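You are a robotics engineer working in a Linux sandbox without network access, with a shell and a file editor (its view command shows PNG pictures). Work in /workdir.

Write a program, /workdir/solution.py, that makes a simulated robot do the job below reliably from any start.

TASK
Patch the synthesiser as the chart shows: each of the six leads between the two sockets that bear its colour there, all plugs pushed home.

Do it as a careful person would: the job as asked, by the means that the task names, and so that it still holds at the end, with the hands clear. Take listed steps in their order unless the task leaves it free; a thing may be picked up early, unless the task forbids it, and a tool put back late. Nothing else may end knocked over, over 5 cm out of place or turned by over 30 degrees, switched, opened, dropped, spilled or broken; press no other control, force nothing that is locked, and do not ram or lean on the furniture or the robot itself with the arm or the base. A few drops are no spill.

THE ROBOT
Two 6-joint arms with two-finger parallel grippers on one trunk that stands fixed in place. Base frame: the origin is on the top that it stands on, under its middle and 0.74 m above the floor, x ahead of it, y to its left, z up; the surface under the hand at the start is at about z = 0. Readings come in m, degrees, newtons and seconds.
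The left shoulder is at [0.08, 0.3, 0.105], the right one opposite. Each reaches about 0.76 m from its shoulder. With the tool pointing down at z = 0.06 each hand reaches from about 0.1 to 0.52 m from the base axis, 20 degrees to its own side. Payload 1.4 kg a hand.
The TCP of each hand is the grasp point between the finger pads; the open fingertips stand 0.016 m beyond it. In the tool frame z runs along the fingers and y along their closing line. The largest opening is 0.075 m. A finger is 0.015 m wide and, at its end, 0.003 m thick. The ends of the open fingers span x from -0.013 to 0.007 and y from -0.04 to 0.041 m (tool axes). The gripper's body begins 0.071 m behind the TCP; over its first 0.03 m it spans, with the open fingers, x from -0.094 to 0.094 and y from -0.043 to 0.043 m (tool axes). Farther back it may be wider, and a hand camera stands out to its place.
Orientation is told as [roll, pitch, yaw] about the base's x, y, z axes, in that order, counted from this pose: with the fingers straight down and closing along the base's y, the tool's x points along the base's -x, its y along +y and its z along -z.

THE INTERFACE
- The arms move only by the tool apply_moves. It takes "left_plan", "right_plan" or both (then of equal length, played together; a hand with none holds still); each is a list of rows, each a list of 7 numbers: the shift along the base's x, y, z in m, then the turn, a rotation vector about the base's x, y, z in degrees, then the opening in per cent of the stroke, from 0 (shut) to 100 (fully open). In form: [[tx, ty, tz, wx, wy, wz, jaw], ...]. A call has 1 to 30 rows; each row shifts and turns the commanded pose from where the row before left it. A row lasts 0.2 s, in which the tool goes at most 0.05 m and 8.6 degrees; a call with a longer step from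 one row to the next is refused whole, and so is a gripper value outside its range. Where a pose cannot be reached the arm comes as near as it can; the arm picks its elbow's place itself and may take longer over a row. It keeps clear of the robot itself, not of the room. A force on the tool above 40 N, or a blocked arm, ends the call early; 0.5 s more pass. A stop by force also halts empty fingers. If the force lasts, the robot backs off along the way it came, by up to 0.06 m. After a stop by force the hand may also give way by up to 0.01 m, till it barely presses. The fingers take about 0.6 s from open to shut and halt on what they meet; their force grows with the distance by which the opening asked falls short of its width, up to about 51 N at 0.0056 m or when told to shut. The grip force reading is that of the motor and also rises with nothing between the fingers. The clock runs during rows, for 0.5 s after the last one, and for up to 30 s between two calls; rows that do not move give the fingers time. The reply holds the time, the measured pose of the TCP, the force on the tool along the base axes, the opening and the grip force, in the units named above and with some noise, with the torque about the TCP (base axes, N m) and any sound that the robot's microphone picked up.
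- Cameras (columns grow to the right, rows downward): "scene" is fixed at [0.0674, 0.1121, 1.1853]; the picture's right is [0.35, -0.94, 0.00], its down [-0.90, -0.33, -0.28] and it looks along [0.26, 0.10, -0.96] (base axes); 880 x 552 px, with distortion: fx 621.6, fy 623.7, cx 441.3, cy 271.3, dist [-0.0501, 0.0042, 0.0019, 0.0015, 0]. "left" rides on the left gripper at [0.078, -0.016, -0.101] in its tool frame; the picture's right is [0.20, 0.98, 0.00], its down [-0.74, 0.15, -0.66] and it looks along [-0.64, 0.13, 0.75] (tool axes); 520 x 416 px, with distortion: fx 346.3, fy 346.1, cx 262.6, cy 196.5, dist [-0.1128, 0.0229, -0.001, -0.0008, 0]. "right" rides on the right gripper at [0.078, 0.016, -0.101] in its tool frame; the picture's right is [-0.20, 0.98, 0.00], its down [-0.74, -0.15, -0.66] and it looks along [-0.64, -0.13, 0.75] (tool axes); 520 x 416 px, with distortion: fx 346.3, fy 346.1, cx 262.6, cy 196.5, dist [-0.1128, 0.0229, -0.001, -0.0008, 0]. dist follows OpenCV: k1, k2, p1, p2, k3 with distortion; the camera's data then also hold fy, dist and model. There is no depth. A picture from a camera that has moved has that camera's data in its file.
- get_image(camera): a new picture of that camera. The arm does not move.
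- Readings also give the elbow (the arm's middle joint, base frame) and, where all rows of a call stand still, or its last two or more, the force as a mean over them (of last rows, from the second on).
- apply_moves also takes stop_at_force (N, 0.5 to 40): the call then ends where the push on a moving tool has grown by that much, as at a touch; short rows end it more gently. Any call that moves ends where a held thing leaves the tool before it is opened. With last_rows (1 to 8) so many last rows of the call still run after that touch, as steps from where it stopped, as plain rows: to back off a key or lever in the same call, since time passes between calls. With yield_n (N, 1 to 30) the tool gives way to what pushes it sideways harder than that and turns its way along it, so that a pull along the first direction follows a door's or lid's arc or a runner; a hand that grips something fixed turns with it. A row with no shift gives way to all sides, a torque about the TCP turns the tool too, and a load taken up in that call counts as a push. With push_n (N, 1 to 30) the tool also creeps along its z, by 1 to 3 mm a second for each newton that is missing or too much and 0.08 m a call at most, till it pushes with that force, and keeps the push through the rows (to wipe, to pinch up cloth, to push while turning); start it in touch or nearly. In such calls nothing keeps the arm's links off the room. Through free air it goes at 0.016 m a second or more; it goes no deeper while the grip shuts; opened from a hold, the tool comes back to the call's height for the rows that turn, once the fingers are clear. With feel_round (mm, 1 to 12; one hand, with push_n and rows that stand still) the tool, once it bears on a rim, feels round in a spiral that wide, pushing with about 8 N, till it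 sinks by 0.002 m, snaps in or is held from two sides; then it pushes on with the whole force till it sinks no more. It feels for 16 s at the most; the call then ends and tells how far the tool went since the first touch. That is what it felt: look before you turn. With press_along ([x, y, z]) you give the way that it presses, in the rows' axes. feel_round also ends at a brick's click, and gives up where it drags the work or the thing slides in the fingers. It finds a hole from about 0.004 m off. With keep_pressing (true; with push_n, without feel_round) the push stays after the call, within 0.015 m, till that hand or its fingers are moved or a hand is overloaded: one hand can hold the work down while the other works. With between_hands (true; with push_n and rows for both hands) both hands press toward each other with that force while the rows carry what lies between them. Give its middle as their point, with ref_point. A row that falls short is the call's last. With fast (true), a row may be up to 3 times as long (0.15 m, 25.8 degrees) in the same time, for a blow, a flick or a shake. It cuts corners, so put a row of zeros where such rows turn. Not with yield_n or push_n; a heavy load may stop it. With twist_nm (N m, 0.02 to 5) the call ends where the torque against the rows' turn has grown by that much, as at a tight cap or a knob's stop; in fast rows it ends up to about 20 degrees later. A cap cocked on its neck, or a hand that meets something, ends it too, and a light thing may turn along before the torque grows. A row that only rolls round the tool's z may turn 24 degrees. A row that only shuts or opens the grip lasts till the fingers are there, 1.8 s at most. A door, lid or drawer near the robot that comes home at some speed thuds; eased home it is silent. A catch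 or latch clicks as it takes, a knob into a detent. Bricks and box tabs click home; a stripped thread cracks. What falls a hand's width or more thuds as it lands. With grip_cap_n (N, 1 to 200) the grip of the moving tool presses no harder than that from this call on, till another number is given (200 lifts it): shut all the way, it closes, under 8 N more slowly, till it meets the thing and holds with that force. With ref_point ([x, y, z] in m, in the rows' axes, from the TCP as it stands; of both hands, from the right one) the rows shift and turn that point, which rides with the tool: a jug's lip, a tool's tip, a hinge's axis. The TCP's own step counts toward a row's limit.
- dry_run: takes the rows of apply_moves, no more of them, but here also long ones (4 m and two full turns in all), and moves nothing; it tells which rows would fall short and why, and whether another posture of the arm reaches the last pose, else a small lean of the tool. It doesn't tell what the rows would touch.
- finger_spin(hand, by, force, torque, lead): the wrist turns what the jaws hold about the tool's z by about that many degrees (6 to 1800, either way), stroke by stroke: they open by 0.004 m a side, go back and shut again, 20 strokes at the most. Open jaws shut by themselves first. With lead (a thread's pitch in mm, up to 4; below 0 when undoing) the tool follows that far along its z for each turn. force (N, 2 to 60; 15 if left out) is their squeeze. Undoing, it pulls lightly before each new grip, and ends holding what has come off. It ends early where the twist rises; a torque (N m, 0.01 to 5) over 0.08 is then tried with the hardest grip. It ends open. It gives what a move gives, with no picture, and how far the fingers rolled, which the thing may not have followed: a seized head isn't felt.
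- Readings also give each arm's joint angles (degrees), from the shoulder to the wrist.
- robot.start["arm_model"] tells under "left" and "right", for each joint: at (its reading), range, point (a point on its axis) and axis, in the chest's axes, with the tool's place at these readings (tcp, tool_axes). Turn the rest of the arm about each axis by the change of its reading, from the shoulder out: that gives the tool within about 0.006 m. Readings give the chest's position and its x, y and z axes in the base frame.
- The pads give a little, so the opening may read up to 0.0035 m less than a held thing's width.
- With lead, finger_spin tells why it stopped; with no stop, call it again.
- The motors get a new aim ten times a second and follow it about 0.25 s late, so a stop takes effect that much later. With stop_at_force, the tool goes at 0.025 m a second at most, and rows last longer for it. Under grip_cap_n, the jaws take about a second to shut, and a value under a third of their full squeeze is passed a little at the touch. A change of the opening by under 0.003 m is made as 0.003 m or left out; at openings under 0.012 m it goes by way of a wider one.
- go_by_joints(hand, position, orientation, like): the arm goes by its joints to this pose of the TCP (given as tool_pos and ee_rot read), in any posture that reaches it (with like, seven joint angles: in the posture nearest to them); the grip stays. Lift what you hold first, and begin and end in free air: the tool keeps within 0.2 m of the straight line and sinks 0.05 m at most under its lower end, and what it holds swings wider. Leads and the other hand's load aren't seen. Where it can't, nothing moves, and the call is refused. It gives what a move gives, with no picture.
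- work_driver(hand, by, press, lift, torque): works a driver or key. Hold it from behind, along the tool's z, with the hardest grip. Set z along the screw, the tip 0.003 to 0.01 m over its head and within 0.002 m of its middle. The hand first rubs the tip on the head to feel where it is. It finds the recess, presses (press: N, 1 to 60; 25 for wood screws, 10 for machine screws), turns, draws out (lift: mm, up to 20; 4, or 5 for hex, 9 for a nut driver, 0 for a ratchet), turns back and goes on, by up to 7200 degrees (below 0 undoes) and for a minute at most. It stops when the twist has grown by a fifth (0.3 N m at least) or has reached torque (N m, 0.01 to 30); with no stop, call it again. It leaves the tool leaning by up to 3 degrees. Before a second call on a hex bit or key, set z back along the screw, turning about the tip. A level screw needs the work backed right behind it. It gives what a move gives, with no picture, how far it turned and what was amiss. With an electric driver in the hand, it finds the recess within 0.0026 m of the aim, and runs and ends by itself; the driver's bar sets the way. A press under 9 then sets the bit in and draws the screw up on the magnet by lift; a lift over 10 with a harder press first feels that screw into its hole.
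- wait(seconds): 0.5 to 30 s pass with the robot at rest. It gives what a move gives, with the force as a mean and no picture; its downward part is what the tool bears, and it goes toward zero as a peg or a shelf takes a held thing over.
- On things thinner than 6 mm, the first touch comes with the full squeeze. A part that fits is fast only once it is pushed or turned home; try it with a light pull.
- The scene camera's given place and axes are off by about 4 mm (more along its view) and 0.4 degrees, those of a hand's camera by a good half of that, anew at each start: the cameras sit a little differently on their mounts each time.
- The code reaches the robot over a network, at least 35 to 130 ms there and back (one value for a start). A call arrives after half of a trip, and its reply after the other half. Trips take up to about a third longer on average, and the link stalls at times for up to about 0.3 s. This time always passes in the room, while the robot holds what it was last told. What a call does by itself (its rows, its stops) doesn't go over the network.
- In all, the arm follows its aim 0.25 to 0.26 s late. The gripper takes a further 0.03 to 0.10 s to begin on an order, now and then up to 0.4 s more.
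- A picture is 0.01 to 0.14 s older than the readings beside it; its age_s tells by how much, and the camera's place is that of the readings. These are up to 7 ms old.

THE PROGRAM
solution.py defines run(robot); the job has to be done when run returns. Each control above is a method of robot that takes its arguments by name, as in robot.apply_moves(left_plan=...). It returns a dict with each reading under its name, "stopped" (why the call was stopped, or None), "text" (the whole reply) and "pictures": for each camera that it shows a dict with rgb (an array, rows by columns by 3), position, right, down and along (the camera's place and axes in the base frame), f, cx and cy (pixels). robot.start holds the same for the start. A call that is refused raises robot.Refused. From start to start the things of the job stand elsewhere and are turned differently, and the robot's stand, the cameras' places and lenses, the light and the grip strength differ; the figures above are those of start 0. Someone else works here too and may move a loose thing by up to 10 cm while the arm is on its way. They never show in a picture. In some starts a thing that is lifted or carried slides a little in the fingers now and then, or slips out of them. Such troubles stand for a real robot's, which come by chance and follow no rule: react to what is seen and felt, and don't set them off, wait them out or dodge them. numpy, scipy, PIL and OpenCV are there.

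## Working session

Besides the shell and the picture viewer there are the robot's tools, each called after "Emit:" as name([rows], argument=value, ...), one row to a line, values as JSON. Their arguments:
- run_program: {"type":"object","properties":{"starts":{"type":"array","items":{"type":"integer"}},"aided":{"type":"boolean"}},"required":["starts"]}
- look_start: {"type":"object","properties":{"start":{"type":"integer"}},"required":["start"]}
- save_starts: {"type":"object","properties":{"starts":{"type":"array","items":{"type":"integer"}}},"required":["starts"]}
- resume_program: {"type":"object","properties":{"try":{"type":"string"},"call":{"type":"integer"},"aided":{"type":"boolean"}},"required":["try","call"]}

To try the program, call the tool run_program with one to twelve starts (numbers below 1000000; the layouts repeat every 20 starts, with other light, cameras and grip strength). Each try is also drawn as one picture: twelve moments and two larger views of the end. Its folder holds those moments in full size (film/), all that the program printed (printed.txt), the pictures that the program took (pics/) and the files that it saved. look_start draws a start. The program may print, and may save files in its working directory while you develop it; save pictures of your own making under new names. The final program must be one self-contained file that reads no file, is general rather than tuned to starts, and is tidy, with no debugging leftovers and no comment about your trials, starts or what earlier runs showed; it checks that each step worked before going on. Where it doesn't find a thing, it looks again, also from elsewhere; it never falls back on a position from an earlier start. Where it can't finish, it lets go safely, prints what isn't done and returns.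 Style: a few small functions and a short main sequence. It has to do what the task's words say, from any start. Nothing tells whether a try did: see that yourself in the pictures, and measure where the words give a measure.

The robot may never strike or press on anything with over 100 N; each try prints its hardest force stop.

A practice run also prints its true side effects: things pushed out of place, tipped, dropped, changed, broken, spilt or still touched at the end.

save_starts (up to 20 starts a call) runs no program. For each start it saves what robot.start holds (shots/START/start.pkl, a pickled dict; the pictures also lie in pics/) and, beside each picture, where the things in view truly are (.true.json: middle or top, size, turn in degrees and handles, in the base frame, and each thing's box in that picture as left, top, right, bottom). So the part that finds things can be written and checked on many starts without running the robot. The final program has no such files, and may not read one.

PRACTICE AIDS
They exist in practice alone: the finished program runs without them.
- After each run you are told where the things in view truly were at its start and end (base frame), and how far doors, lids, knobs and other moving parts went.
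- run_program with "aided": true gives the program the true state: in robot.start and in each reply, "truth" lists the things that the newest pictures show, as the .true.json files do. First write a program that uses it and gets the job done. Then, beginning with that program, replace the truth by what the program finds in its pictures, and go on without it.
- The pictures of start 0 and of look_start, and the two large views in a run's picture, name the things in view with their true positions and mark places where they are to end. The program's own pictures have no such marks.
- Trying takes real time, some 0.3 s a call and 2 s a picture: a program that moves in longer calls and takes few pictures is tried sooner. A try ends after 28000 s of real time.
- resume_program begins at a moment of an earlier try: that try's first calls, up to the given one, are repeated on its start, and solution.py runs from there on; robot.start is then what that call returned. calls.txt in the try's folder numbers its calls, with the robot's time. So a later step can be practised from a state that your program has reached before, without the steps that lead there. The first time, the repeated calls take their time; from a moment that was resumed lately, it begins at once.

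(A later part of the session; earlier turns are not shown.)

```bash
cd /workdir && cat p3_plan.py
```

```text
# Grips: the angle from the fingers to the plug, and the pads' place along the plug.
UPRIGHT, BY_PIN = (16, 0.001), (122, 0.021)
BODY_GRIPS = [(angle, -0.002) for angle in (30, 45, 60, 70, 80, 90, 100, -30, -45, -55, -65, -75)]
PIN_GRIPS = [(angle, 0.021) for angle in (114, 122, 130)]
CARRY_GRIPS = [(sign * angle, -0.002) for sign in (1, -1) for angle in range(45, 136, 15)]
OPEN, HOVER, SWING, TETHER = 0.026, 0.04, 32, 0.22
TOUCH, PUSH, PULL, STIFFNESS = 14, 19, -10, 750          # newtons, and the arm's newtons per metre
ROCKING = np.interp(range(30), (1, 3, 8, 15, 24, 29), (0, 5, -7.5, 10, -12.5, 0))
ATTITUDES = Rotation.random(12000, random_state=0).as_matrix()
MEETING_SPOTS = np.array(list(itertools.product((0.2, 0.25, 0.3, 0.35), np.arange(-0.1, 0.36, 0.05), (0.17, 0.22, 0.26, 0.3))))


def fixtures(synth):
    """Points on the case, its knobs and plugs, the chart and the pole between the arms."""
    top = np.array([[x, y, 0] for x in np.linspace(*CASE[:, 0], 18) for y in np.linspace(*CASE[:, 1], 31)])
    rim = top[(top[:, :2] == CASE[:, None]).any((0, 2))]
    knobs = [ring(KNOB_TOP, 0, 0.012) + socket_place(column, 0) * Y + KNOB_X * X for column in range(COLUMNS)]
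    plugs = [ring(z, 0, radius) + socket_place(*socket) for socket in synth.plugged
             for z, radius in ((0.012, 0.007), (0.024, 0.007), (0.04, 0.003))]
    chart = [CHART_FOOT + CHART_UP * up + Y * y for up in np.arange(0, 0.3, 0.03) for y in np.arange(-0.26, 0.27, 0.04)]
    pole = [ring(z, 0, 0.06) for z in np.arange(0.01, 0.4, 0.04)]
    return np.concatenate([synth.point(np.concatenate([rim, rim - 0.025 * Z, *knobs, *plugs, chart])), *pole])


def clearance(synth, things, p, R, opening):
    """How far the gripper stays off these points and, but for its fingertips, off the ground."""
    x, y, z = ((things - p) @ R).T
    back, front, thickness = (np.interp(-z, -FINGER[:, 0, 2], a) for a in (*FINGER[:, :, 0].T, FINGER[:, 0, 1]))
    solids = ([back - x, x - front, abs(y) - opening / 2 - thickness, z - 0.004, -0.085 - z],
              [-0.094 - x, x - 0.02, abs(y) - 0.043, z + 0.068, -0.2 - z],
              [-x, x - 0.1, abs(y) - 0.04, z + 0.1, -0.15 - z])
    outline = p + np.concatenate([BODY, finger_points(opening)[:, 1:].reshape(-1, 3)]) @ R.T
    return min(*(np.max(sides, axis=0).min() for sides in solids), (outline[:, 2] - synth.ground(outline)).min())


def risk(arm, synth, things, poses, opening):
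    """0 for poses well in reach and clear of things, more near the limits, infinite beyond them."""
    slack = min(arm.slack(*pose) for pose in poses)
    gap = min(clearance(synth, things, *pose, opening) for pose in poses) if slack > 2 else 0
    if gap < 0.002:
        return np.inf
    return max(0, 1 - slack / 8) + 2 * max(0, 1 - gap / 0.012)


def gripping(middle, axes, grip, back=0.0, swing=0.0):
    """The pose that grips a plug with these axes so, or stands back and swings away from it."""
    R = axes @ turn(-Y * (grip[0] + swing))
    return middle + axes[..., 2] * grip[1] - R[..., 2] * back, R


def from_above(plug, grip, lean=0):
    """The axes of a lying plug for a hand that takes it from above, leaning sideways."""
    return frame(plug.axis, turn(plug.axis * lean) @ Z * np.sign(grip[0]))


def first_look(arm, synth, things, middle, axes, grip):
    """A pose that sees the plug from another side than the grip does, as broadside as may be."""
    plans = []
    for swing, lean in ((-SWING, 0), (SWING, 0), (0, -30), (0, 30), (-20, 0), (20, 0), (0, 0)):
        pose = gripping(middle, axes @ turn(Z * lean), grip, HOVER, swing)
        sight = unit(middle - arm.camera_pose(*pose)[0])
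        plans.append((risk(arm, synth, things, [pose], OPEN) + abs(sight @ axes[:, 2]) - np.hypot(swing, lean) / 15, pose))
    return min(plans, key=lambda plan: plan[0])[1]


def picks(arm, synth, things, plug, grips):
    """The ways to take a lying plug with one of these grips as (cost, grip, lean), best first."""
    found = []
    for grip, lean in itertools.product(grips, (0, -12, 12, -24, 24)):
        poses = [gripping(plug.middle, from_above(plug, grip, lean), grip, back) for back in (0, HOVER)]
        slant = (np.degrees(np.arccos(-poses[0][1][2, 2])) / 50) ** 2
        found.append((risk(arm, synth, things, poses, OPEN) + slant + (lean / 20) ** 2 + 0.2 * (grip[0] < 0), grip, lean))
    return sorted(pick for pick in found if pick[0] < np.inf)


def best_pick(arms, synth, things, plug):
    """The best way to take a plug for plugging in, by its body with the left hand or by its pin with the right."""
    left, right = arms
    plans = [(cost, left, *way) for cost, *way in picks(left, synth, things, plug, BODY_GRIPS)]
    plans += [(cost + 6 * abs(plug.axis[2]), right, *way) for cost, *way in picks(right, synth, things, plug, PIN_GRIPS)]
    return min(plans, key=lambda plan: plan[0], default=(np.inf,))


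def laying_places(synth, anchor):
    """Free spots on the board round the synthesiser that a lead reaches from `anchor`."""
    spots = [(-0.135, y) for y in np.arange(-0.25, 0.26, 0.05)] + [(x, y) for x in (-0.08, -0.02) for y in (-0.23, 0.23)]
    spots = [synth.point(np.array([x, y, 0])) * [1, 1, 0] + Z * (BOARD_Z + PLUG_HALF) for x, y in spots]
    return [spot for spot in spots if anchor is None or distance(spot, anchor) < TETHER]


def best_ferry(arms, synth, things, plug, anchor):
    """How to move a plug to where the left hand takes it well: (cost, arm, grip, lean, pose to let go at)."""
    places = [Plug(spot, heading(angle)) for spot in laying_places(synth, anchor) for angle in range(0, 360, 45)]
    costs = [min(picks(arms[0], synth, things, place, BODY_GRIPS[2::3]), default=(np.inf,))[0] for place in places]
    plans = []
    for arm in arms:
        for cost, grip, lean in picks(arm, synth, things, plug, CARRY_GRIPS)[:8]:
            for place_cost, place in zip(costs, places):
                poses = [gripping(place.middle, from_above(place, grip), grip, back) for back in (0, HOVER)]
                way = 4 * distance(plug.middle, place.middle) + 0.6 * distance(plug.axis, place.axis)
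                plans.append((cost + place_cost + way + risk(arm, synth, things, poses, OPEN), arm, grip, lean, poses[0]))
    return min(plans, key=lambda plan: plan[0], default=(np.inf,))


def meeting(arms, synth, spot, grips, other_end, tied):
    """The best way for the hands to share a plug at this spot: its cost and the plug's axes for each of them."""
    axes = np.concatenate([np.stack([ATTITUDES, ATTITUDES @ turn(Z * roll)], 1) for roll in (90, -90)])
    cost = np.zeros(len(axes))
    for i, grip in enumerate(grips):
        fingers = axes[:, i] @ turn(-Y * grip[0])[:, 2]
        likely = (fingers[:, 2] < 0.2) & (fingers @ arms[i].outward(spot) > 0.15)
        axes, cost = axes[likely], cost[likely]
    stances = [[(0, 0), (HOVER, swing)] if swing else [(0, 0)] for swing in (SWING * (grips[0] == UPRIGHT), -SWING)]
    for i, (arm, grip) in enumerate(zip(arms, grips)):
        slack = np.min([arm.slack(*gripping(spot, axes[:, i], grip, *stance)) for stance in stances[i]], axis=0)
        axes, cost = axes[slack > 4], (cost + 2 * np.maximum(0, 1 - slack / 16))[slack > 4]
    for i, grip in enumerate(grips):
        for stance in stances[i]:
            p, R = gripping(spot, axes[:, i], grip, *stance)
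            outline = p[:, None] + np.r_[BODY, [-HAND]] @ R.swapaxes(1, 2)
            cost += 50 * synth.intrusion(outline).max(1)
    span = np.linalg.norm(spot - 0.04 * axes[:, 0, :, 2] - other_end, axis=1)
    cost += 4 * span + (60 if tied else 10) * np.maximum(0, span - TETHER)
    return (cost.min(), dict(zip(arms, axes[cost.argmin()]))) if len(cost) else (np.inf, None)


def best_meetings(arms, synth, stages, other_end, tied):
    """A spot where the hands can share a plug with each of these pairs of grips, and how they do."""
    plans = []
    for spot in sorted(MEETING_SPOTS, key=lambda spot: distance(spot[:2], other_end[:2]))[:72]:
        costs, ways = zip(*(meeting(arms, synth, spot, grips, other_end, tied) for grips in stages))
        plans.append((sum(costs), spot, ways))
    cost, *plan = min(plans, key=lambda plan: plan[0])
    if cost == np.inf:
        raise Trouble("the hands cannot meet")
    return plan


def push_axes(arm, synth, held, socket):
    """The tool's axes that hold the plug square over this socket, with room to push and rock it."""
    things, target, plans = fixtures(synth), synth.socket(socket), []
    for swing in range(-90, 91, 15):
        R = frame(-synth.axes[:, 2], turn(Z * swing) @ -arm.outward(target)) @ turn(-Y * held.angle())
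        poses = [(target + Z * z - R @ held.tip, R) for z in (-0.014, 0.015, 0.045)]
        room = min(arm.slack(target - Z * (PUSH / STIFFNESS + 0.01) - tilted @ held.tip, tilted)
                   for tilted in (R @ turn(Y * tilt) for tilt in (-6, 6)))
        plans.append((risk(arm, synth, things, poses, 0.022) + max(0, 1 - room / 2) + (swing / 60) ** 2, R))
    cost, R = min(plans, key=lambda plan: plan[0])
    if cost == np.inf:
        raise Trouble("the socket is out of reach")
    return R


def route(synth, sockets, lying):
    """A lead's sockets in the order of work, and the side (1 is left) on which its second plug is to wait.

    That plug needs slack to lie flat on the board, so the first socket has to be near that side."""
    side = np.sign(synth.local(lying)[1])
    if max(socket_place(*socket)[1] * side for socket in sockets) < 0:
        side = -side
    return sorted(sockets, key=lambda socket: -socket_place(*socket)[1] * side), side
```

```bash
cd /workdir && cat p4_job.py
```

```text
# Where the cameras go to see the grid and the chart, from the grid's middle, and the wrist's roll there.
GRID_VIEWS = {"left": [((-0.06, 0.05, 0.33), 100), ((-0.05, 0.1, 0.22), 100), ((-0.1, -0.02, 0.22), 50),
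                       ((-0.13, 0.03, 0.2), None), ((-0.1, 0.08, 0.22), -50), ((-0.04, -0.08, 0.22), -100),
                       ((-0.05, 0.04, 0.26), -100), ((-0.1, 0, 0.35), -100), ((-0.1, 0, 0.3), 60)],
              "right": [((-0.05, -0.17, 0.3), 100), ((-0.1, -0.16, 0.22), 50), ((0, -0.22, 0.2), None),
                        ((-0.1, -0.02, 0.28), None), ((-0.02, -0.17, 0.22), -50), ((-0.08, -0.16, 0.27), -100),
                        ((-0.12, -0.1, 0.3), 100),
                        ((-0.05, -0.12, 0.3), -100)]}
CHART_VIEWS = [((-0.14, 0.02, 0.27), None), ((-0.12, -0.08, 0.3), None), ((-0.12, 0.1, 0.3), None),
               ((-0.12, 0.1, 0.3), 60), ((-0.12, -0.06, 0.3), -60), ((-0.16, 0.05, 0.33), None)]
# Where the pin is set down, one try after another, in millimetres from the socket's middle.
TRIES = [(-1, 0), (-1, 0), (-2.5, 0), (0.5, 0), (-1, 1.5), (-1, -1.5), (-4, 0), (2, 0)]


class OutOfReach(Trouble):
    """A loose plug cannot be found or got at."""


def snapped(text):
    return "snap" in text


def holds(arm, grip):
    """Whether the opening tells of a plug's pin or body, whichever this grip is on."""
    return 0.0012 < arm.width < 0.005 if grip[1] > BODY_HALF else 0.009 < arm.width < 0.017


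class Patcher:
    """Both arms at work on the synthesiser."""

    def __init__(self, robot):
        self.synth = Synth(np.array([0.33, 0.19, PANEL_Z]))
        self.left, self.right = self.arms = Arm(robot, "left", self.synth), Arm(robot, "right", self.synth)
        self.last_seen = {}              # colour: where its loose end is thought to be
        self.grasps = {}                 # socket: the pose in which the left hand let go of its plug

    def rest(self, arm):
        side = np.sign(arm.foot[1])
        p = np.array([0.22, 0.45 * side, 0.22])
        if distance(arm.true_pose()[0], p) > 0.05:
            arm.travel(p, turn(Z * 45 * side) @ turn(-Y * 30) @ TOOL_DOWN)

    def use(self, arm):
        self.rest(self.right if arm is self.left else self.left)

    def look_at(self, arm, target, eye, roll=None):
        self.use(arm)
        things, arm.opening = fixtures(self.synth), STROKE
        for lift in np.arange(0, 0.2, 0.03):
            p, R = arm.view_pose(eye + Z * lift, target, roll)
            if p[2] > self.synth.ground(p) + 0.07 and clearance(self.synth, things, p, R, STROKE) > 0.025:
                break
        arm.travel(p, R)
        return arm.look()

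    def survey(self, arm, wanted):
        """Calibrate this arm on the socket grid."""
        synth = self.synth
        for eye, roll in GRID_VIEWS[arm.name] * 2:
            view = self.look_at(arm, synth.origin - Y * 0.03 * (arm is self.right), synth.origin + eye, roll)
            sighting = sight_grid(view, synth.origin, not synth.sightings)
            if sighting:
                if not synth.sightings:
                    synth.origin = np.r_[(view.place - sighting[0])[:2], PANEL_Z]
                synth.sightings.append((view, sighting))
                synth.calibrate(self.arms)
                wanted -= 1
                if not wanted:
                    return
        raise Trouble(f"the {arm.name} camera did not find the sockets")

    def chart(self):
        synth, tints = self.synth, {}
        for eye, roll in CHART_VIEWS * 2:
            target = synth.point(CHART_FOOT + CHART_UP * 0.19 + Y * eye[1] * 0.6)
            view = self.look_at(self.left, target, synth.origin + eye, roll)
            tints.update(chart_tints(view, synth))
            leads = pair_up(tints)
            if leads:
                synth.colours = list(leads)
                return leads
        raise Trouble("the chart could not be read")

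    def anchor(self, colour):
        """The socket that already holds a plug of this lead, or None."""
        return next((socket for socket, plugged in self.synth.plugged.items() if plugged == colour), None)

    def tether(self, colour):
        """Where this lead's cable leaves the plug that is in, or None."""
        return self.anchor(colour) and self.synth.socket(self.anchor(colour)) + Z * 0.04

    def find(self, colour):
        """A view from above and the loose plugs of this colour in it."""
        synth, hint, tether = self.synth, self.last_seen.get(colour), self.tether(colour)
        spots = [np.array([0.43, -0.2, 0]), np.array([0.43, -0.42, 0])]
        spots += [synth.point(np.array([x, y, -PANEL_Z])) for x, y in
                  ((-0.05, 0.27), (-0.08, -0.25), (-0.1, 0), (0.05, 0), (0.08, -0.25), (0.08, 0.27))]
        spots += [np.array([0.25, -0.3, 0]), np.array([0.58, -0.3, 0])]
        spots = [spot for spot in spots if tether is None or distance(spot, tether) < 0.3]
        if hint is not None:
            spots = [hint] + sorted(spots, key=lambda spot: distance(spot, hint))
        for way, spot in itertools.product((1, -1), spots):
            arm = self.left if distance(spot[:2], self.left.foot[:2]) < 0.5 and spot[1] > -0.15 else self.right
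            roll = 100 * way * np.sign(arm.joints(*arm.true_pose())[5])
            view = self.look_at(arm, spot, spot * [1, 1, 0] + Z * 0.35, roll)
            self.remember(view)
            plugs = loose_plugs(view, colour, synth)
            if plugs:
                return view, plugs
        raise OutOfReach("no loose plug of this lead was found")

    def remember(self, view):
        """Note where the leads lie that are still to be plugged."""
        for colour in set(self.synth.colours) - set(self.synth.plugged.values()) - set(self.last_seen):
            plugs = loose_plugs(view, colour, self.synth)
            if plugs:
                self.last_seen[colour] = np.mean([plug.middle for plug in plugs], axis=0)

    def measure(self, first, colour, plug):
        """The plug's pose, with its height and slope, from a second view at a slant."""
        arm, synth = first.arm, self.synth

        def worth(side):
            eye = arm.camera_pose(*arm.view_pose(plug.middle + side * 0.17 + Z * 0.21, plug.middle))[0]
            ray = unit(eye - plug.middle)
            line = plug.middle + np.outer(np.arange(0.005, 0.1, 0.005), ray)
            hidden = (synth.ground(line - 0.01 * side) > line[:, 2] - 0.01).any() and plug.middle[2] < PANEL_Z
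            return min(distance(ray, unit(first.place - plug.middle)), 0.6) - 0.4 * abs(ray @ plug.axis) - hidden

        side = max((turn(Z * swing) @ -arm.outward(plug.middle) for swing in (0, -45, 45, -90, 90)), key=worth)
        second = self.look_at(arm, plug.middle, plug.middle + side * 0.17 + Z * 0.21)
        better, match = fit_loose_plug([first, second], colour, synth, plug)
        return better if match > 0.5 else plug

    def seize(self, colour, plug, arm, axes, grip, giver=None):
        """Measure the plug from two sides, close by, and grip it. It lies, or `giver` holds it out."""
        synth, further = self.synth, 0.0
        pivot = giver and giver.true_pose()[1][:, 1]
        deeper = 0.0 if grip == UPRIGHT else 0.004 * np.sign(grip[0])
        for _ in range(3):
            views, pose = [], first_look(arm, synth, fixtures(synth), plug.middle, axes, grip)
            for back in (0.02, 0.008):
                arm.go(*pose)
                views.append(arm.look())
                if giver:
                    views[-1].hide_fingers(*giver.true_pose(), giver.width)
                plug, match = refit(views, colour, synth, plug, pivot)
                if match < 0.35:
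                    raise Trouble("the plug is not where it should be")
                middle = plug.middle + plug.axis * further + (plug.axis - axes[:, 2]) * grip[1]
                aligned = frame(plug.axis, axes[:, 0])
                if min(arm.slack(*gripping(plug.middle, aligned, grip, way)) for way in (-0.004, 0.02)) > 3:
                    middle, axes = plug.middle + plug.axis * further, aligned
                pose = gripping(middle, axes, grip, back)
            arm.go(*pose)
            arm.go(*gripping(middle - axes[:, 0] * deeper, axes, grip), 0.008)
            arm.grip(0)
            if holds(arm, grip):
                return
            further += 0.003 * (grip[1] > BODY_HALF and arm.width > 0.005)
            self.withdraw(arm, 0.03)
            arm.grip(OPEN)
        raise Trouble(f"the {arm.name} hand did not get hold of the plug")

    def withdraw(self, arm, by, upward=0.0):
        """Let go and back off along the fingers."""
        arm.grip(0.021)
        p, R = arm.true_pose()
        arm.aim = arm.read
        arm.follow([arm.reachable(p + unit(Z * upward - R[:, 2]) * by * k, R) for k in (0.5, 1)], 0.02)

    def take(self, colour, plug, arm, grip, lean):
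        """Grip a lying plug so and lift it."""
        self.use(arm)
        axes, arm.opening = from_above(plug, grip, lean), OPEN
        arm.travel(*first_look(arm, self.synth, fixtures(self.synth), plug.middle, axes, grip))
        self.seize(colour, plug, arm, axes, grip)
        arm.lift(0.025)
        if not holds(arm, grip):
            raise Trouble("the plug slipped out")
        return arm, grip

    def fetch(self, colour):
        """Pick up a loose plug of this lead, moving it to a better place first if need be."""
        synth, tether = self.synth, self.tether(colour)
        for moves in range(3):
            view, plugs = self.find(colour)
            things = fixtures(synth)
            plugs.sort(key=lambda plug: best_pick(self.arms, synth, things, plug)[0])
            plug = self.measure(view, colour, plugs[0])
            things = np.concatenate([things] + [other.parts()[0] for other in plugs[1:]])
            self.last_seen[colour] = plugs[-1].middle
            cost, *pick = best_pick(self.arms, synth, things, plug)
            ferry_cost, *ferry = (np.inf,) if cost < 3.5 + moves else best_ferry(self.arms, synth, things, plug, tether)
            if ferry_cost == np.inf == cost:
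                break
            if ferry_cost == np.inf:
                return self.take(colour, plug, *pick)
            (arm, _), (p, R) = self.take(colour, plug, *ferry[:3]), ferry[3]
            arm.travel(p + Z * 0.02, R)
            arm.go(p, R, 0.008)
            self.withdraw(arm, 0.04, 1)
            self.last_seen[colour] = p
        raise OutOfReach("neither hand can get at the plug")

    def hand_over(self, colour, giver, taker, spot, axes, grip):
        """Pass the plug at this spot; `axes` and `grip` tell for each hand how it is held."""
        p, R = first_look(taker, self.synth, fixtures(self.synth), spot, axes[taker], grip[taker])
        moves = [(giver, gripping(spot, axes[giver], grip[giver])), (taker, taker.reachable(p - R[:, 2] * 0.04, R))]
        taker.opening = OPEN
        for arm, pose in sorted(moves, key=lambda move: move[0] is self.right):
            arm.travel(*pose)
        if not holds(giver, grip[giver]):
            raise Trouble("the plug slipped out")
        plug = in_fingers(grip[giver], giver.width).carried(*giver.true_pose())
        self.seize(colour, plug, taker, axes[taker], grip[taker], giver)
        self.withdraw(giver, 0.08)

    def stand_up(self, colour, holder, grip):
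        """Have the left hand take the plug nearly in line with its fingers while the right one holds the pin."""
        stages = [(grip, BY_PIN), (UPRIGHT, BY_PIN)] if holder is self.left else [(UPRIGHT, grip)]
        tied = self.anchor(colour) is not None
        spot, ways = best_meetings(self.arms, self.synth, stages, self.tether(colour) if tied else self.last_seen[colour], tied)
        for grips, axes in zip(stages, ways):
            taker = self.right if holder is self.left else self.left
            self.hand_over(colour, holder, taker, spot, axes, dict(zip(self.arms, grips)))
            holder = taker
        self.rest(self.right)

    def lay_tail(self, colour, socket, side):
        """Let the lead hang from the left hand and set its other plug down on this side of the synthesiser."""
        arm, target = self.left, self.synth.socket(socket)
        way = self.synth.axes @ unit([-0.25 - 3 * socket_place(*socket)[0], side, 0])
        spot = (target + way * 0.24) * [1, 1, 0] + Z * 0.2
        arm.travel(spot, frame(-Z, -arm.outward(spot)) @ turn(-Y * UPRIGHT[0]), 0.38)
        self.last_seen[colour] = (target + way * 0.18) * [1, 1, 0]

    def sight_tip(self, colour, held, on_panel=False):
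        """The plug in the left fingers and the place of its pin's tip, by the panel's lettering."""
        view = self.left.look()
        self.synth.locate(view)
        held, match = held_plug(view, colour, self.synth, held, on_panel)
        if match < 0.4:
            raise Trouble("the plug is not in the fingers")
        return held, held.carried(*view.tool()).tip

    def steer(self, colour, held, target):
        """Lower the pin to just over `target`, correcting the way by sight; gives the plug and its tip's height."""
        for height in (0.0055, 0.0035, 0.003, 0.003):
            held, tip = self.sight_tip(colour, held)
            level = self.tip_height(held) - (tip - target)[2]
            if distance(tip[:2], target[:2]) < 0.0007 and tip[2] < target[2] + 0.007:
                break
            self.left.shift(target + Z * height - tip)
        return held, level

    def tip_height(self, held):
        return held.carried(*self.left.true_pose()).tip[2]

    def press(self, held, force, tilts, done=snapped):
        """Push the pin down with this force, at one tilt after another, till `done`."""
        arm, load = self.left, force / STIFFNESS
        p, R = arm.true_pose(arm.aim)
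        spot = (p + R @ held.tip)[:2]
        for tilt in tilts:
            tilted = R @ turn(Y * tilt)
            pose = np.r_[spot, self.tip_height(held) - load] - tilted @ held.tip, tilted
            if arm.slack(*pose) > 0:
                if done(arm.follow([pose], 0.004)):
                    return True
                load = np.clip(load + 0.5 * (force - arm.force[2]) / STIFFNESS, -0.02, 0.04)
        return False

    def push_home(self, colour, socket):
        """Set the pin in the socket and push till it snaps. A miss shows where the pin's tip truly is."""
        arm, synth, held = self.left, self.synth, in_fingers(UPRIGHT, self.left.width)
        target, R = synth.socket(socket), push_axes(arm, synth, held, socket)
        arm.travel(target + Z * 0.025 - R @ held.tip, R)
        for offset in TRIES:
            aim = target + (R @ np.r_[offset, 0] * [1, 1, 0]) / 1000
            arm.go(aim + Z * 0.009 - R @ held.tip, R, 0.008)
            held, level = self.steer(colour, held, aim)
            if self.press(held, TOUCH, [0]):
                return
            if self.tip_height(held) > level - 0.0035:
                held = self.sight_tip(colour, held, on_panel=True)[0]
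            elif self.press(held, PUSH, ROCKING):
                return
            elif not self.press(held, PULL, ROCKING, lambda _: self.tip_height(held) > level + 0.003):
                arm.lift(0)
                self.withdraw(arm, 0.04, 1)
                raise Trouble("the plug sticks half way")
            arm.lift(0.018)
        raise Trouble("the pin did not go into the socket")

    def plug_in(self, colour, socket):
        """Push the plug in the left hand home and let go of it."""
        arm = self.left
        self.push_home(colour, socket)
        self.synth.plugged[socket] = colour
        arm.lift(-0.002)
        self.grasps[socket] = arm.true_pose()
        self.withdraw(arm, 0.04, 1)

    def unplug(self, socket):
        """Take a plug as it was held when it went in, and pull it out."""
        arm, (p, R) = self.left, self.grasps[socket]
        self.use(arm)
        arm.opening = OPEN
        arm.travel(p + unit(Z - R[:, 2]) * 0.04, R)
        arm.go(p + unit(Z - R[:, 2]) * 0.01, R, 0.008)
        arm.go(p, R, 0.008)
        arm.grip(0)
        if not holds(arm, UPRIGHT):
            raise Trouble("the plug in the socket could not be gripped")
        held, level = in_fingers(UPRIGHT, arm.width), self.synth.socket(socket)[2]
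        if not self.press(held, PULL - 4, ROCKING, lambda _: self.tip_height(held) > level + 0.003):
            self.withdraw(arm, 0.04, 1)
            raise Trouble("the plug sticks in its socket")
        del self.synth.plugged[socket]

    def set_down(self, colour):
        """Let go of the plug low over the board, if a hand still holds it."""
        for arm in self.arms:
            if arm.opening == 0 and arm.width > 0.0012 and arm.true_pose()[0][2] > 0.05:
                self.use(arm)
                spot = min(laying_places(self.synth, self.tether(colour)), key=lambda spot: abs(distance(spot, arm.foot) - 0.3))
                arm.lift(0.02)
                arm.travel(*arm.reachable(spot + Z * 0.025, frame(-Z, -arm.outward(spot))))
                self.last_seen[colour] = spot
            if arm.opening == 0:
                self.withdraw(arm, 0.04, 1)

    def patch(self, colour, sockets):
        """Put both plugs of a lead into their sockets."""
        sockets, side = route(self.synth, sockets, self.last_seen[colour])
        lay_anew = False
        for _ in range(10):
            try:
                if lay_anew:
                    self.unplug(self.anchor(colour))
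                else:
                    self.stand_up(colour, *self.fetch(colour))
                if not self.anchor(colour):
                    self.lay_tail(colour, sockets[0], side)
                self.plug_in(colour, next(socket for socket in sockets if socket not in self.synth.plugged))
                lay_anew = False
            except Trouble as trouble:
                print(f"Lead between sockets {sockets[0]} and {sockets[1]}: {trouble}.")
                lay_anew = isinstance(trouble, OutOfReach) and self.anchor(colour)
                self.set_down(colour)
            if all(socket in self.synth.plugged for socket in sockets):
                return


def run(robot):
    job = Patcher(robot)
    job.survey(job.left, 7)
    job.synth.learn_panel(job.arms[:1])
    leads = job.chart()
    job.survey(job.right, 6)
    job.synth.learn_panel(job.arms)
    for colour, sockets in sorted(leads.items(), key=lambda lead: np.sum(lead[1], axis=0)[1]):
        if colour not in job.last_seen:
            job.find(colour)
        job.patch(colour, sockets)
    for arm in job.arms:
        job.rest(arm)
```

```bash
cd /workdir && cat dev.py && cat sum.py
```

```text
# ---- development hooks (never part of the final file)
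import pickle as _pk, time as _tm, sys as _sys, traceback as _tb
np.set_printoptions(precision=4,suppress=True,linewidth=200)
FORCE={}; LOG=[]; EV=[]; JOB=[]; CALLS=[0]; T0=_tm.time(); SIMT=[0]
def cname(c):
    h=np.angle(c,deg=True)%360
    return min({'red':28,'orange':54,'yellow':79,'green':170,'blue':245,'purple':305}.items(),key=lambda kv:abs(kv[1]-h))[0]
def ev(*a): EV.append(f"{SIMT[0]:.0f}/{_tm.time()-T0:.0f} c{CALLS[0]} v{len(LOG)-1} "+' '.join(str(x) for x in a))
class _Robot:
    def __init__(s,r): s.r=r; s.start=r.start; s.Refused=r.Refused
    def __getattr__(s,n):
        f=getattr(s.r,n)
        def g(**k):
            if _tm.time()-T0>MAXT[0]: raise Abort()
            CALLS[0]+=1; r=f(**k); SIMT[0]=r.get('time',SIMT[0]); s.last=r
            if n=='apply_moves':
                FORCE.update({a:r[a+'_ft_force'] for a in ('left','right')})
                x=[l for l in r['text'].split('\n') if not l.startswith(('left_','right_','chest','time','stops so far')) and 'allow a turn' not in l and l.strip()]
                if x or r['stopped']: ev('  !',r['stopped'],str(x)[:200])
            return r
        return g
def _devlook(self):
    r=self.robot.get_image(camera=self.name); pic=r['pictures'][self.name]
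    v=View(self,pic); v.truth=r.get('truth'); v.n=len(LOG)
    f=_sys._getframe(1); tag=f.f_code.co_name+'<'+f.f_back.f_code.co_name
    s=JOB[0].synth
    LOG.append(dict(cam=self.name,pic={**pic,'rgb':cv2.imencode('.png',pic['rgb'])[1]},width=self.width,errors=self.errors.copy(),white=self.white.copy(),truth=v.truth,tag=tag,mount=self.mount,foot=self.foot,plugged=dict(s.plugged),call=CALLS[0],force=FORCE.get(self.name)))
    return v
Arm.look=_devlook
def _mm(v): return (np.asarray(v)*1000).round(1)
def _pl(p): return f"{_mm(p.middle).round()} h{bearing(p.axis):.0f} d{-np.degrees(np.arcsin(p.axis[2])):.0f}"
def _wrap(name,fmt,obj=None):
    f=getattr(obj,name) if obj else globals()[name]
    def g(*a,**k):
        r=f(*a,**k); t=fmt(r,*a,**k)
        if t: ev(name,t)
        return r
    if obj: setattr(obj,name,g)
    else: globals()[name]=g
def _held(r,view,colour,synth,guess,on_panel=False):
    LOG[view.n].update(colour=colour,guess=(guess.middle,guess.angle()),held=(r[0].middle,r[0].axes),on_panel=on_panel,pose=(view.place,view.axes),located=getattr(view,'located',None))
    P_,R_=view.tool(); p=r[0].carried(P_,R_); loc=synth.local(p.tip); so=min(SOCKETS,key=lambda s:distance(socket_place(*s),loc))
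    tr=[t for t in view.truth or [] if t['name']==cname(colour)+' plug']
    tr=min(tr,key=lambda t:distance(t['centre'],p.middle)) if tr else None
    return (f"T{tr['tilt']}/{tr['yaw']:.0f}/z{tr['centre'][2]*1000:.0f} lean{np.degrees(np.arctan2(-R_[2,0],-R_[2,2])):.0f} " if tr else '')+f"{cname(colour)} {_mm(r[0].middle)} a{r[0].angle():.0f} m{r[1]:.2f}"+(f" tip{so}{_mm(loc-socket_place(*so))} tilt{np.degrees(np.arccos(-p.axis@synth.axes[:,2])):.0f}{'' if view.located else ' NOLOC'} F{LOG[view.n]['force'][2]}"+(' PANEL' if on_panel else '') if hasattr(view,'located') else '')
_wrap('held_plug',_held)
_wrap('locate',lambda r,s,v:setattr(v,'located',r),Synth)
_wrap('loose_plugs',lambda r,v,c,s:r and cname(c)+' '+'; '.join(map(_pl,r)))
_wrap('fit_loose_plug',lambda r,vs,c,s,g:len(vs)>1 and _pl(r[0])+f' m{r[1]:.2f}')
def _rh(r,views,colour,synth,guess,pivot=None):
    v=views[-1]
    for u in views: LOG[u.n].update(plug=(r[0].middle,r[0].axes),colour=colour,open=cv2.imencode('.png',(u.open*255).astype(np.uint8))[1])
    LOG[v.n].update(guess=(guess.middle,guess.axes),pivot=pivot)
    tr=[t for t in v.truth or [] if t['name']==cname(colour)+' plug']
    tr=min(tr,key=lambda t:distance(t['centre'],r[0].middle)) if tr else None
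    e=f" err{_mm((r[0].middle+r[0].axis*0.001-tr['centre'])@r[0].axes).round()} T{tr['tilt']}/{tr['yaw']+90:.0f}" if tr else ''
    return f"{v.arm.name[0]}{len(views)}{'L' if pivot is None else 'H'} d{_mm((r[0].middle-guess.middle)@guess.axes)} t{np.degrees(np.arccos(min(1,r[0].axis@guess.axis))):.0f} m{r[1]:.2f} {_pl(r[0])}"+e
_wrap('refit',_rh)
_wrap('grip',lambda r,a,o,*k:o==0 and f'{a.name} w{a.width}',Arm)
_wrap('pair_up',lambda r,*a:str(r and {cname(c):s for c,s in r.items()}))
_wrap('best_meetings',lambda r,arms,s,st,o,t:f"span{distance(r[0],o)*1000:.0f} "+' '.join(_pl(Plug(r[0],w[arms[0]][:,2])) for w in r[1]))
_wrap('best_ferry',lambda r,*a:f"{r[0]:.1f}"+(f" {r[1].name} a{r[2][0]} l{r[3]} to {_mm(r[4][0]).round()}" if len(r)>1 else ''))
_wrap('take',lambda r,s,c,p,arm,a,l:f"{arm.name} a{a[0]} l{l} w{arm.width}",Patcher)
_wrap('plug_in',lambda r,s,c,so:f"===== {cname(c)} {so}",Patcher)
_wrap('unplug',lambda r,s,so:f"{so}",Patcher)
_rock=Patcher.press
def _r(s,held,load,tilts,done=snapped):
    out=[]; a=s.left; z0=held.carried(*a.true_pose()).tip[2]-s.synth.origin[2]
    def d(t):
        r=done(t); out.append(f"{(held.carried(*a.true_pose()).tip[2]-s.synth.origin[2])*1000:.1f}/{FORCE['left'][2]:.0f}"); return r
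    r=_rock(s,held,load,tilts,d); ev('rock',load,f'{z0*1000:.1f}:',' '.join(out),r); return r
Patcher.press=_r
STATE={}; MAXT=[2400]; MAXTROUBLE=[5]
def snap(**kw):
    j=JOB[0]
    STATE[CALLS[0]]=_pk.dumps(dict(arms=[{k:v for k,v in a.__dict__.items() if k not in('robot','room')} for a in j.arms],synth={k:v for k,v in j.synth.__dict__.items() if k not in('sightings','map')},job={k:v for k,v in j.__dict__.items() if k not in('left','right','arms','synth')},**kw))
def restore(robot,run,call):
    import glob
    D=_pk.load(open(sorted(glob.glob(f'/workdir/runs/{run}*'))[-1]+'/state.pkl','rb')); S=_pk.loads(D['state'][call])
    j=Patcher.__new__(Patcher); JOB.append(j); j.left,j.right=j.arms=Arm.__new__(Arm),Arm.__new__(Arm)
    for a,d in zip(j.arms,S['arms']): a.__dict__.update(d); a.robot=robot; a.errors=np.r_[a.errors,0,0,0][:15]
    j.synth=Synth(None); j.synth.__dict__.update(S['synth']); j.synth.map=D['map']; j.__dict__.update(S['job']); j.left.room=j.right.room=j.synth; CALLS[0]=call
    return j,S
_take=Patcher.take
def _t(s,c,*a):
    h=_take(s,c,*a); snap(colour=c,holder=h[0].name,grip=h[1]); return h
_ph=Patcher.push_home
def _h(s,c,so):
    snap(colour=c,socket=so); _ph(s,c,so)
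Patcher.push_home=_h
_fetch=Patcher.fetch
def _p(s,c):
    snap(colour=c); ev('----- start',cname(c)); return _fetch(s,c)
Patcher.fetch=_p
_chart=Patcher.chart
def _c(s): s.leads=_chart(s); return s.leads
Patcher.chart=_c
_init=Patcher.__init__
def _i(s,r): _init(s,r); JOB.append(s)
Patcher.__init__=_i
_print=print
def print(*a):
    ev('PRINT',*a); _print(f'[{SIMT[0]:.0f}s v{len(LOG)-1}]',*a); MAXTROUBLE[0]-=1
    if MAXTROUBLE[0]==0: raise Abort()
class Abort(BaseException): pass
_run=run
def run(robot):
    try: _run(_Robot(robot))
    except Abort: _print('ABORT')
    except Exception: _print(_tb.format_exc()[-500:])
    finally:
        j=JOB[0]; s=j.synth
        _pk.dump(dict(log=LOG,origin=s.origin,axes=s.axes,map=getattr(s,'map',None),colours=s.colours,errors={a.name:a.errors for a in j.arms},white={a.name:a.white for a in j.arms}),open('log.pkl','wb'))
        _pk.dump(dict(state=STATE,map=getattr(s,'map',None)),open('state.pkl','wb'))
        open('ev.txt','w').write('\n'.join(EV)+'\n')
        _print('plugged',len(s.plugged),'views',len(LOG),'calls',CALLS[0],'real',round(_tm.time()-T0))
import sys,glob,re
for d in sorted(glob.glob(f'/workdir/runs/{sys.argv[1]}*')):
    print('##',d.split('/')[-1]); line=''; home=False
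    try: L=open(d+'/ev.txt').read().split('\n')
    except Exception: continue
    for l in L:
        w=l.split()
        if len(w)<4: continue
        k=w[3]; r=re.sub(r'\s+',' ',re.sub(r'\[\s+','[',' '.join(w[4:]))).replace('. ',' ').replace('.]',']').replace(' ]',']')
        if k=='-----': line+=f"{w[1]} {r[6:]}:"
        elif k=='refit':
            m=[float(x) for x in re.search(r'\[([^\]]*)\]',r).group(1).split()]; tn,ma=re.search(r' t(\d+) m(\S+)',r).groups()
            if w[4][1:]=='2L': line+=f" {w[2]}"+re.search(r'm\S+ (\[.*?\] h\S+ d\S+)',r).group(1)
            if max(map(abs,m))>5 or float(ma)<0.6 or int(tn)>12: line+=f" {w[2]}{w[4]}({m[0]:.0f},{m[1]:.0f},{m[2]:.0f})t{tn}m{ma[1:]}"
        elif k=='unplug': line+=' UNPLUG'
        elif k=='take': line+=f" {r[0].upper()}{w[5]}{w[6] if w[6]!='l0' else ''}"
        elif k=='best_ferry': line+=f" F{w[4]}"
        elif k=='best_meetings': line+=' M'+w[4][4:]
        elif k=='grip' and not(0.0105<float(w[5][1:])<0.0115 or 0.0015<float(w[5][1:])<0.0024): line+=f" {w[4][0]}{w[5].replace('0.0','')}"
        elif k=='HOME': home=True
        elif k=='held_plug':
            t=re.search(r'T(\d+)/',r); m=[[float(x) for x in g.split()] for g in re.findall(r'\[([^\]]*)\]',r)]
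            if home: line+=f" H({m[1][0]:.1f},{m[1][1]:.1f},{m[1][2]:.0f})"+('?' if 'NOLOC' in r else ''); home=False
            elif 'PANEL' in r: line+=f"|({m[1][0]:.1f},{m[1][1]:.1f})"+(f"T{t.group(1)}" if t else '')
            else: line+='.' if 'NOLOC' not in r else '?'
        elif k=='rock':
            n=len(w)-7
            if w[4]=='14': line+=f"{w[6].split('/')[0]}" if n else 'X'
            else: line+=f" {'push' if float(w[4])>0 else 'pull'}{n}{'' if w[-1]=='True' else '!'}"
        elif k=='!' and 'snap' not in r and 'stops so' not in r: line+=' <'+r.replace("None ['heard: ",'').replace("']",'')[:50]+'>'
        elif k=='PRINT': print(line,'\n    !!',w[1],w[2],r.split(': ',1)[-1]); line='   '
        elif k=='plug_in': print(line,'=>',r[-6:].replace(', ',''),w[0]); line=''
    if line.strip(): print(line)
```

```bash
cd /workdir && ls runs | tail -20 && grep -n "c38[0-9] " runs/038_start7/ev.txt | cut -c1-260 && sed -n '380,388p' runs/038_start7/calls.txt | cut -c1-400; cat off.py tools.py v.py v2.py build.sh
```

```text
030_start18
030_start3
030_start7
031_start3
032_start3
033_start3
034_start3
035_start3
036_start0
036_start10
036_start3
036_start7
037_start0
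037_start10
037_start3
037_start7
038_start0
038_start14
038_start3
038_start7
150:739/1227 c381 v92 fit_loose_plug [ 317. -169.   18.] h-137 d-2 m0.84
151:753/1235 c384 v92   ! stopped in row 2 (left hand): the force on the tool passed its limit at 40 N (the readings are from after the stop); the commanded pose is now the measured one ['stops so far: 1, the hardest at 40 N', 'stopped in row 2 (left hand): th
152:753/1235 c384 v92 PRINT Lead between sockets (4, 0) and (1, 1): the left arm stopped short: stopped in row 2 (left hand): the force on the tool passed its limit at 40 N (the readings are from after the stop); the commanded pose is now the measured one.
153:753/1235 c384 v92 ----- start blue
154:760/1238 c385 v92   ! None ['stops so far: 1, the hardest at 40 N']
155:761/1239 c386 v92   ! None ['stops so far: 1, the hardest at 40 N']
156:764/1241 c387 v92   ! None ['stops so far: 1, the hardest at 40 N']
157:764/1242 c388 v93 loose_plugs blue [ 316. -169.   21.] h-139 d20
158:771/1246 c389 v93   ! None ['stops so far: 1, the hardest at 40 N']
380 739.0 s apply_moves
381 739.2 s get_image
382 744.9 s apply_moves
383 751.6 s apply_moves
384 752.9 s apply_moves
385 759.7 s apply_moves
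386 760.6 s apply_moves
387 764.1 s apply_moves
388 764.2 s get_image
import time,sys
exec(open('/workdir/p1_arm.py').read()); exec(open('/workdir/p2_see.py').read())
import tools as T
np.set_printoptions(precision=4,suppress=True,linewidth=200)
def mkview(e,D=None):
    a=Arm.__new__(Arm); a.name=e['cam']; a.foot=e['foot']; a.mount=e['mount']; a.width=e['width']
    a.errors=D['errors'][a.name] if D else e['errors']; a.white=D['white'][a.name] if D else e['white']
    a.errors=np.r_[a.errors,0,0,0][:15]
    v=View(a,e['pic']); v.truth=e['truth']; return v
def mksynth(D):
    s=Synth(D['origin']); s.axes=D['axes']; s.map=D['map']; s.colours=list(D.get('colours',[])); return s
def cname(c):
    h=np.angle(c,deg=True)%360
    return min({'red':25,'orange':52,'yellow':78,'green':170,'blue':245,'purple':305}.items(),key=lambda kv:abs(kv[1]-h))[0]
def draw(view,plugs,im=None,f=1):
    im=np.clip(255*(np.clip(view.rgb,0,255)/255)**0.7,0,255).astype(np.uint8) if im is None else im
    if f!=1: im=T.small(im,f)
    for p in plugs:
        for part in p.parts():
            h=cv2.convexHull((((view.pixels(part)+0.5)*f-0.5)*16).astype(np.int32)); cv2.polylines(im,[h],True,(255,255,255),1,cv2.LINE_AA,4)
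        cv2.circle(im,tuple(((view.pixels(p.tip)+0.5)*f-0.5).astype(int).tolist()),2,(255,0,255),-1)
    return im
COL={n:complex(m*np.exp(1j*np.radians(h))) for n,h,m in (('red',32,.47),('orange',56,.43),('yellow',80,.39),('green',165,.32),('blue',-108,.38),('purple',-62,.27))}
import pickle, json, numpy as np, cv2
def load(s): return pickle.load(open(f'/workdir/shots/{s}/start.pkl','rb'))
def save(name, rgb): cv2.imwrite(f'/workdir/tmp/{name}.png', np.ascontiguousarray(rgb[...,::-1]))
def grid(ims, cols):
    h=max(i.shape[0] for i in ims); w=max(i.shape[1] for i in ims)
    rows=(len(ims)+cols-1)//cols
    out=np.zeros((rows*h,cols*w,3),np.uint8)
    for k,i in enumerate(ims):
        if i.ndim==2: i=np.dstack([i]*3)
        out[k//cols*h:k//cols*h+i.shape[0], k%cols*w:k%cols*w+i.shape[1]]=i
    return out
def rd(path): return cv2.imread(path)[...,::-1].copy()
def sheet(paths, cols, name, scale=1.0):
    ims=[]
    for p in paths:
        im=rd(p)
        if scale!=1: im=cv2.resize(im,None,fx=scale,fy=scale,interpolation=cv2.INTER_AREA if scale<1 else cv2.INTER_CUBIC)
        cv2.putText(im,p.split('/')[-1][:-4],(4,16),0,0.55,(255,0,0),2); ims.append(im)
    save(name,grid(ims,cols))
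import glob
def runlog(n,k=-1): return pickle.load(open(sorted(glob.glob(f'/workdir/runs/{n}*'))[k]+'/log.pkl','rb'))
def Kmat(c): return np.array([[c['f'],0,c['cx']],[0,c.get('fy',c['f']),c['cy']],[0,0,1]])
def proj(c,P):
    R=np.array([c['right'],c['down'],c['along']]); P=np.array(P,float); sh=P.shape
    return cv2.projectPoints((P.reshape(-1,3)-c['position'])@R.T,np.zeros(3),np.zeros(3),Kmat(c),np.array(c.get('dist',np.zeros(5)),float))[0].reshape(sh[:-1]+(2,))
def plane(c,o,u,v,ur,vr,res):
    U,V=np.meshgrid(np.arange(*ur,res),np.arange(*vr,res))
    m=proj(c,o+U[...,None]*u+V[...,None]*v).astype(np.float32)
    return cv2.remap(c['rgb'],m[...,0],m[...,1],cv2.INTER_CUBIC)
def devlog(n,k=-1):
    D=pickle.load(open(sorted(glob.glob(f'/workdir/runs/{n}*'))[k]+'/log.pkl','rb'))
    for e in D['log']: e['pic']['rgb']=cv2.imdecode(e['pic']['rgb'],1)
    return D
def label(im,t):
    im=np.ascontiguousarray(np.clip(im,0,255).astype(np.uint8)); cv2.putText(im,str(t),(4,18),0,0.6,(255,0,0),2); return im
def small(im,f): return cv2.resize(im,None,fx=f,fy=f,interpolation=cv2.INTER_AREA if f<1 else cv2.INTER_CUBIC)
import sys
from off import *
# v.py run idx,idx,a-b cols scale [crop x0,y0,x1,y1]
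D=T.devlog(*[int(a) if i else a for i,a in enumerate(sys.argv[1].split(":"))]); idx=[]
for w in sys.argv[2].split(','):
    a=w.split('-'); idx+=range(int(a[0]),int(a[-1])+1)
ims=[]; f=float(sys.argv[4])
for i in idx:
    e=D['log'][i]; v=mkview(e); ps=[]
    if 'held' in e:
        v.place,v.axes=e['pose']; ps=[Plug(e['held'][0],e['held'][1][:,2],e['held'][1][:,1]).carried(*v.tool())]
    im=draw(v,ps if f>1 else [],f=f)
    if len(sys.argv)>5:
        c=[int(int(x)*f) for x in sys.argv[5].split(',')]; im=im[c[1]:c[3],c[0]:c[2]]
    ims.append(T.label(im,i))
T.save('s',T.grid(ims,int(sys.argv[3])))
import sys
from off import *
# v2.py run idx cols scale half : crops round the logged 'plug' with outlines
D=T.devlog(*[int(a) if i else a for i,a in enumerate(sys.argv[1].split(":"))]); idx=[]
for w in sys.argv[2].split(','):
    a=w.split('-'); idx+=range(int(a[0]),int(a[-1])+1)
ims=[]; f=float(sys.argv[4]); h=int(sys.argv[5])
for i in idx:
    e=D['log'][i]; v=mkview(e); ps=[]
    if 'plug' in e: m,ax=e['plug']; ps=[Plug(m,ax[:,2],ax[:,1])]
    if 'held' in e: v.place,v.axes=e['pose']; ps=[Plug(e['held'][0],e['held'][1][:,2],e['held'][1][:,1]).carried(*v.tool())]
    im=draw(v,ps,f=f); c=np.clip(v.pixels(ps[0].middle if ps else v.tool()[0]),h,np.subtract(v.size,h))
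    c=(c*f).astype(int); H=int(h*f)
    ims.append(T.label(im[c[1]-H:c[1]+H,c[0]-H:c[0]+H],i))
T.save('s',T.grid(ims,int(sys.argv[3])))
#!/bin/bash
cd /workdir; cat p1_arm.py p2_see.py "$@" > solution.py; python3 -c "import solution"
```

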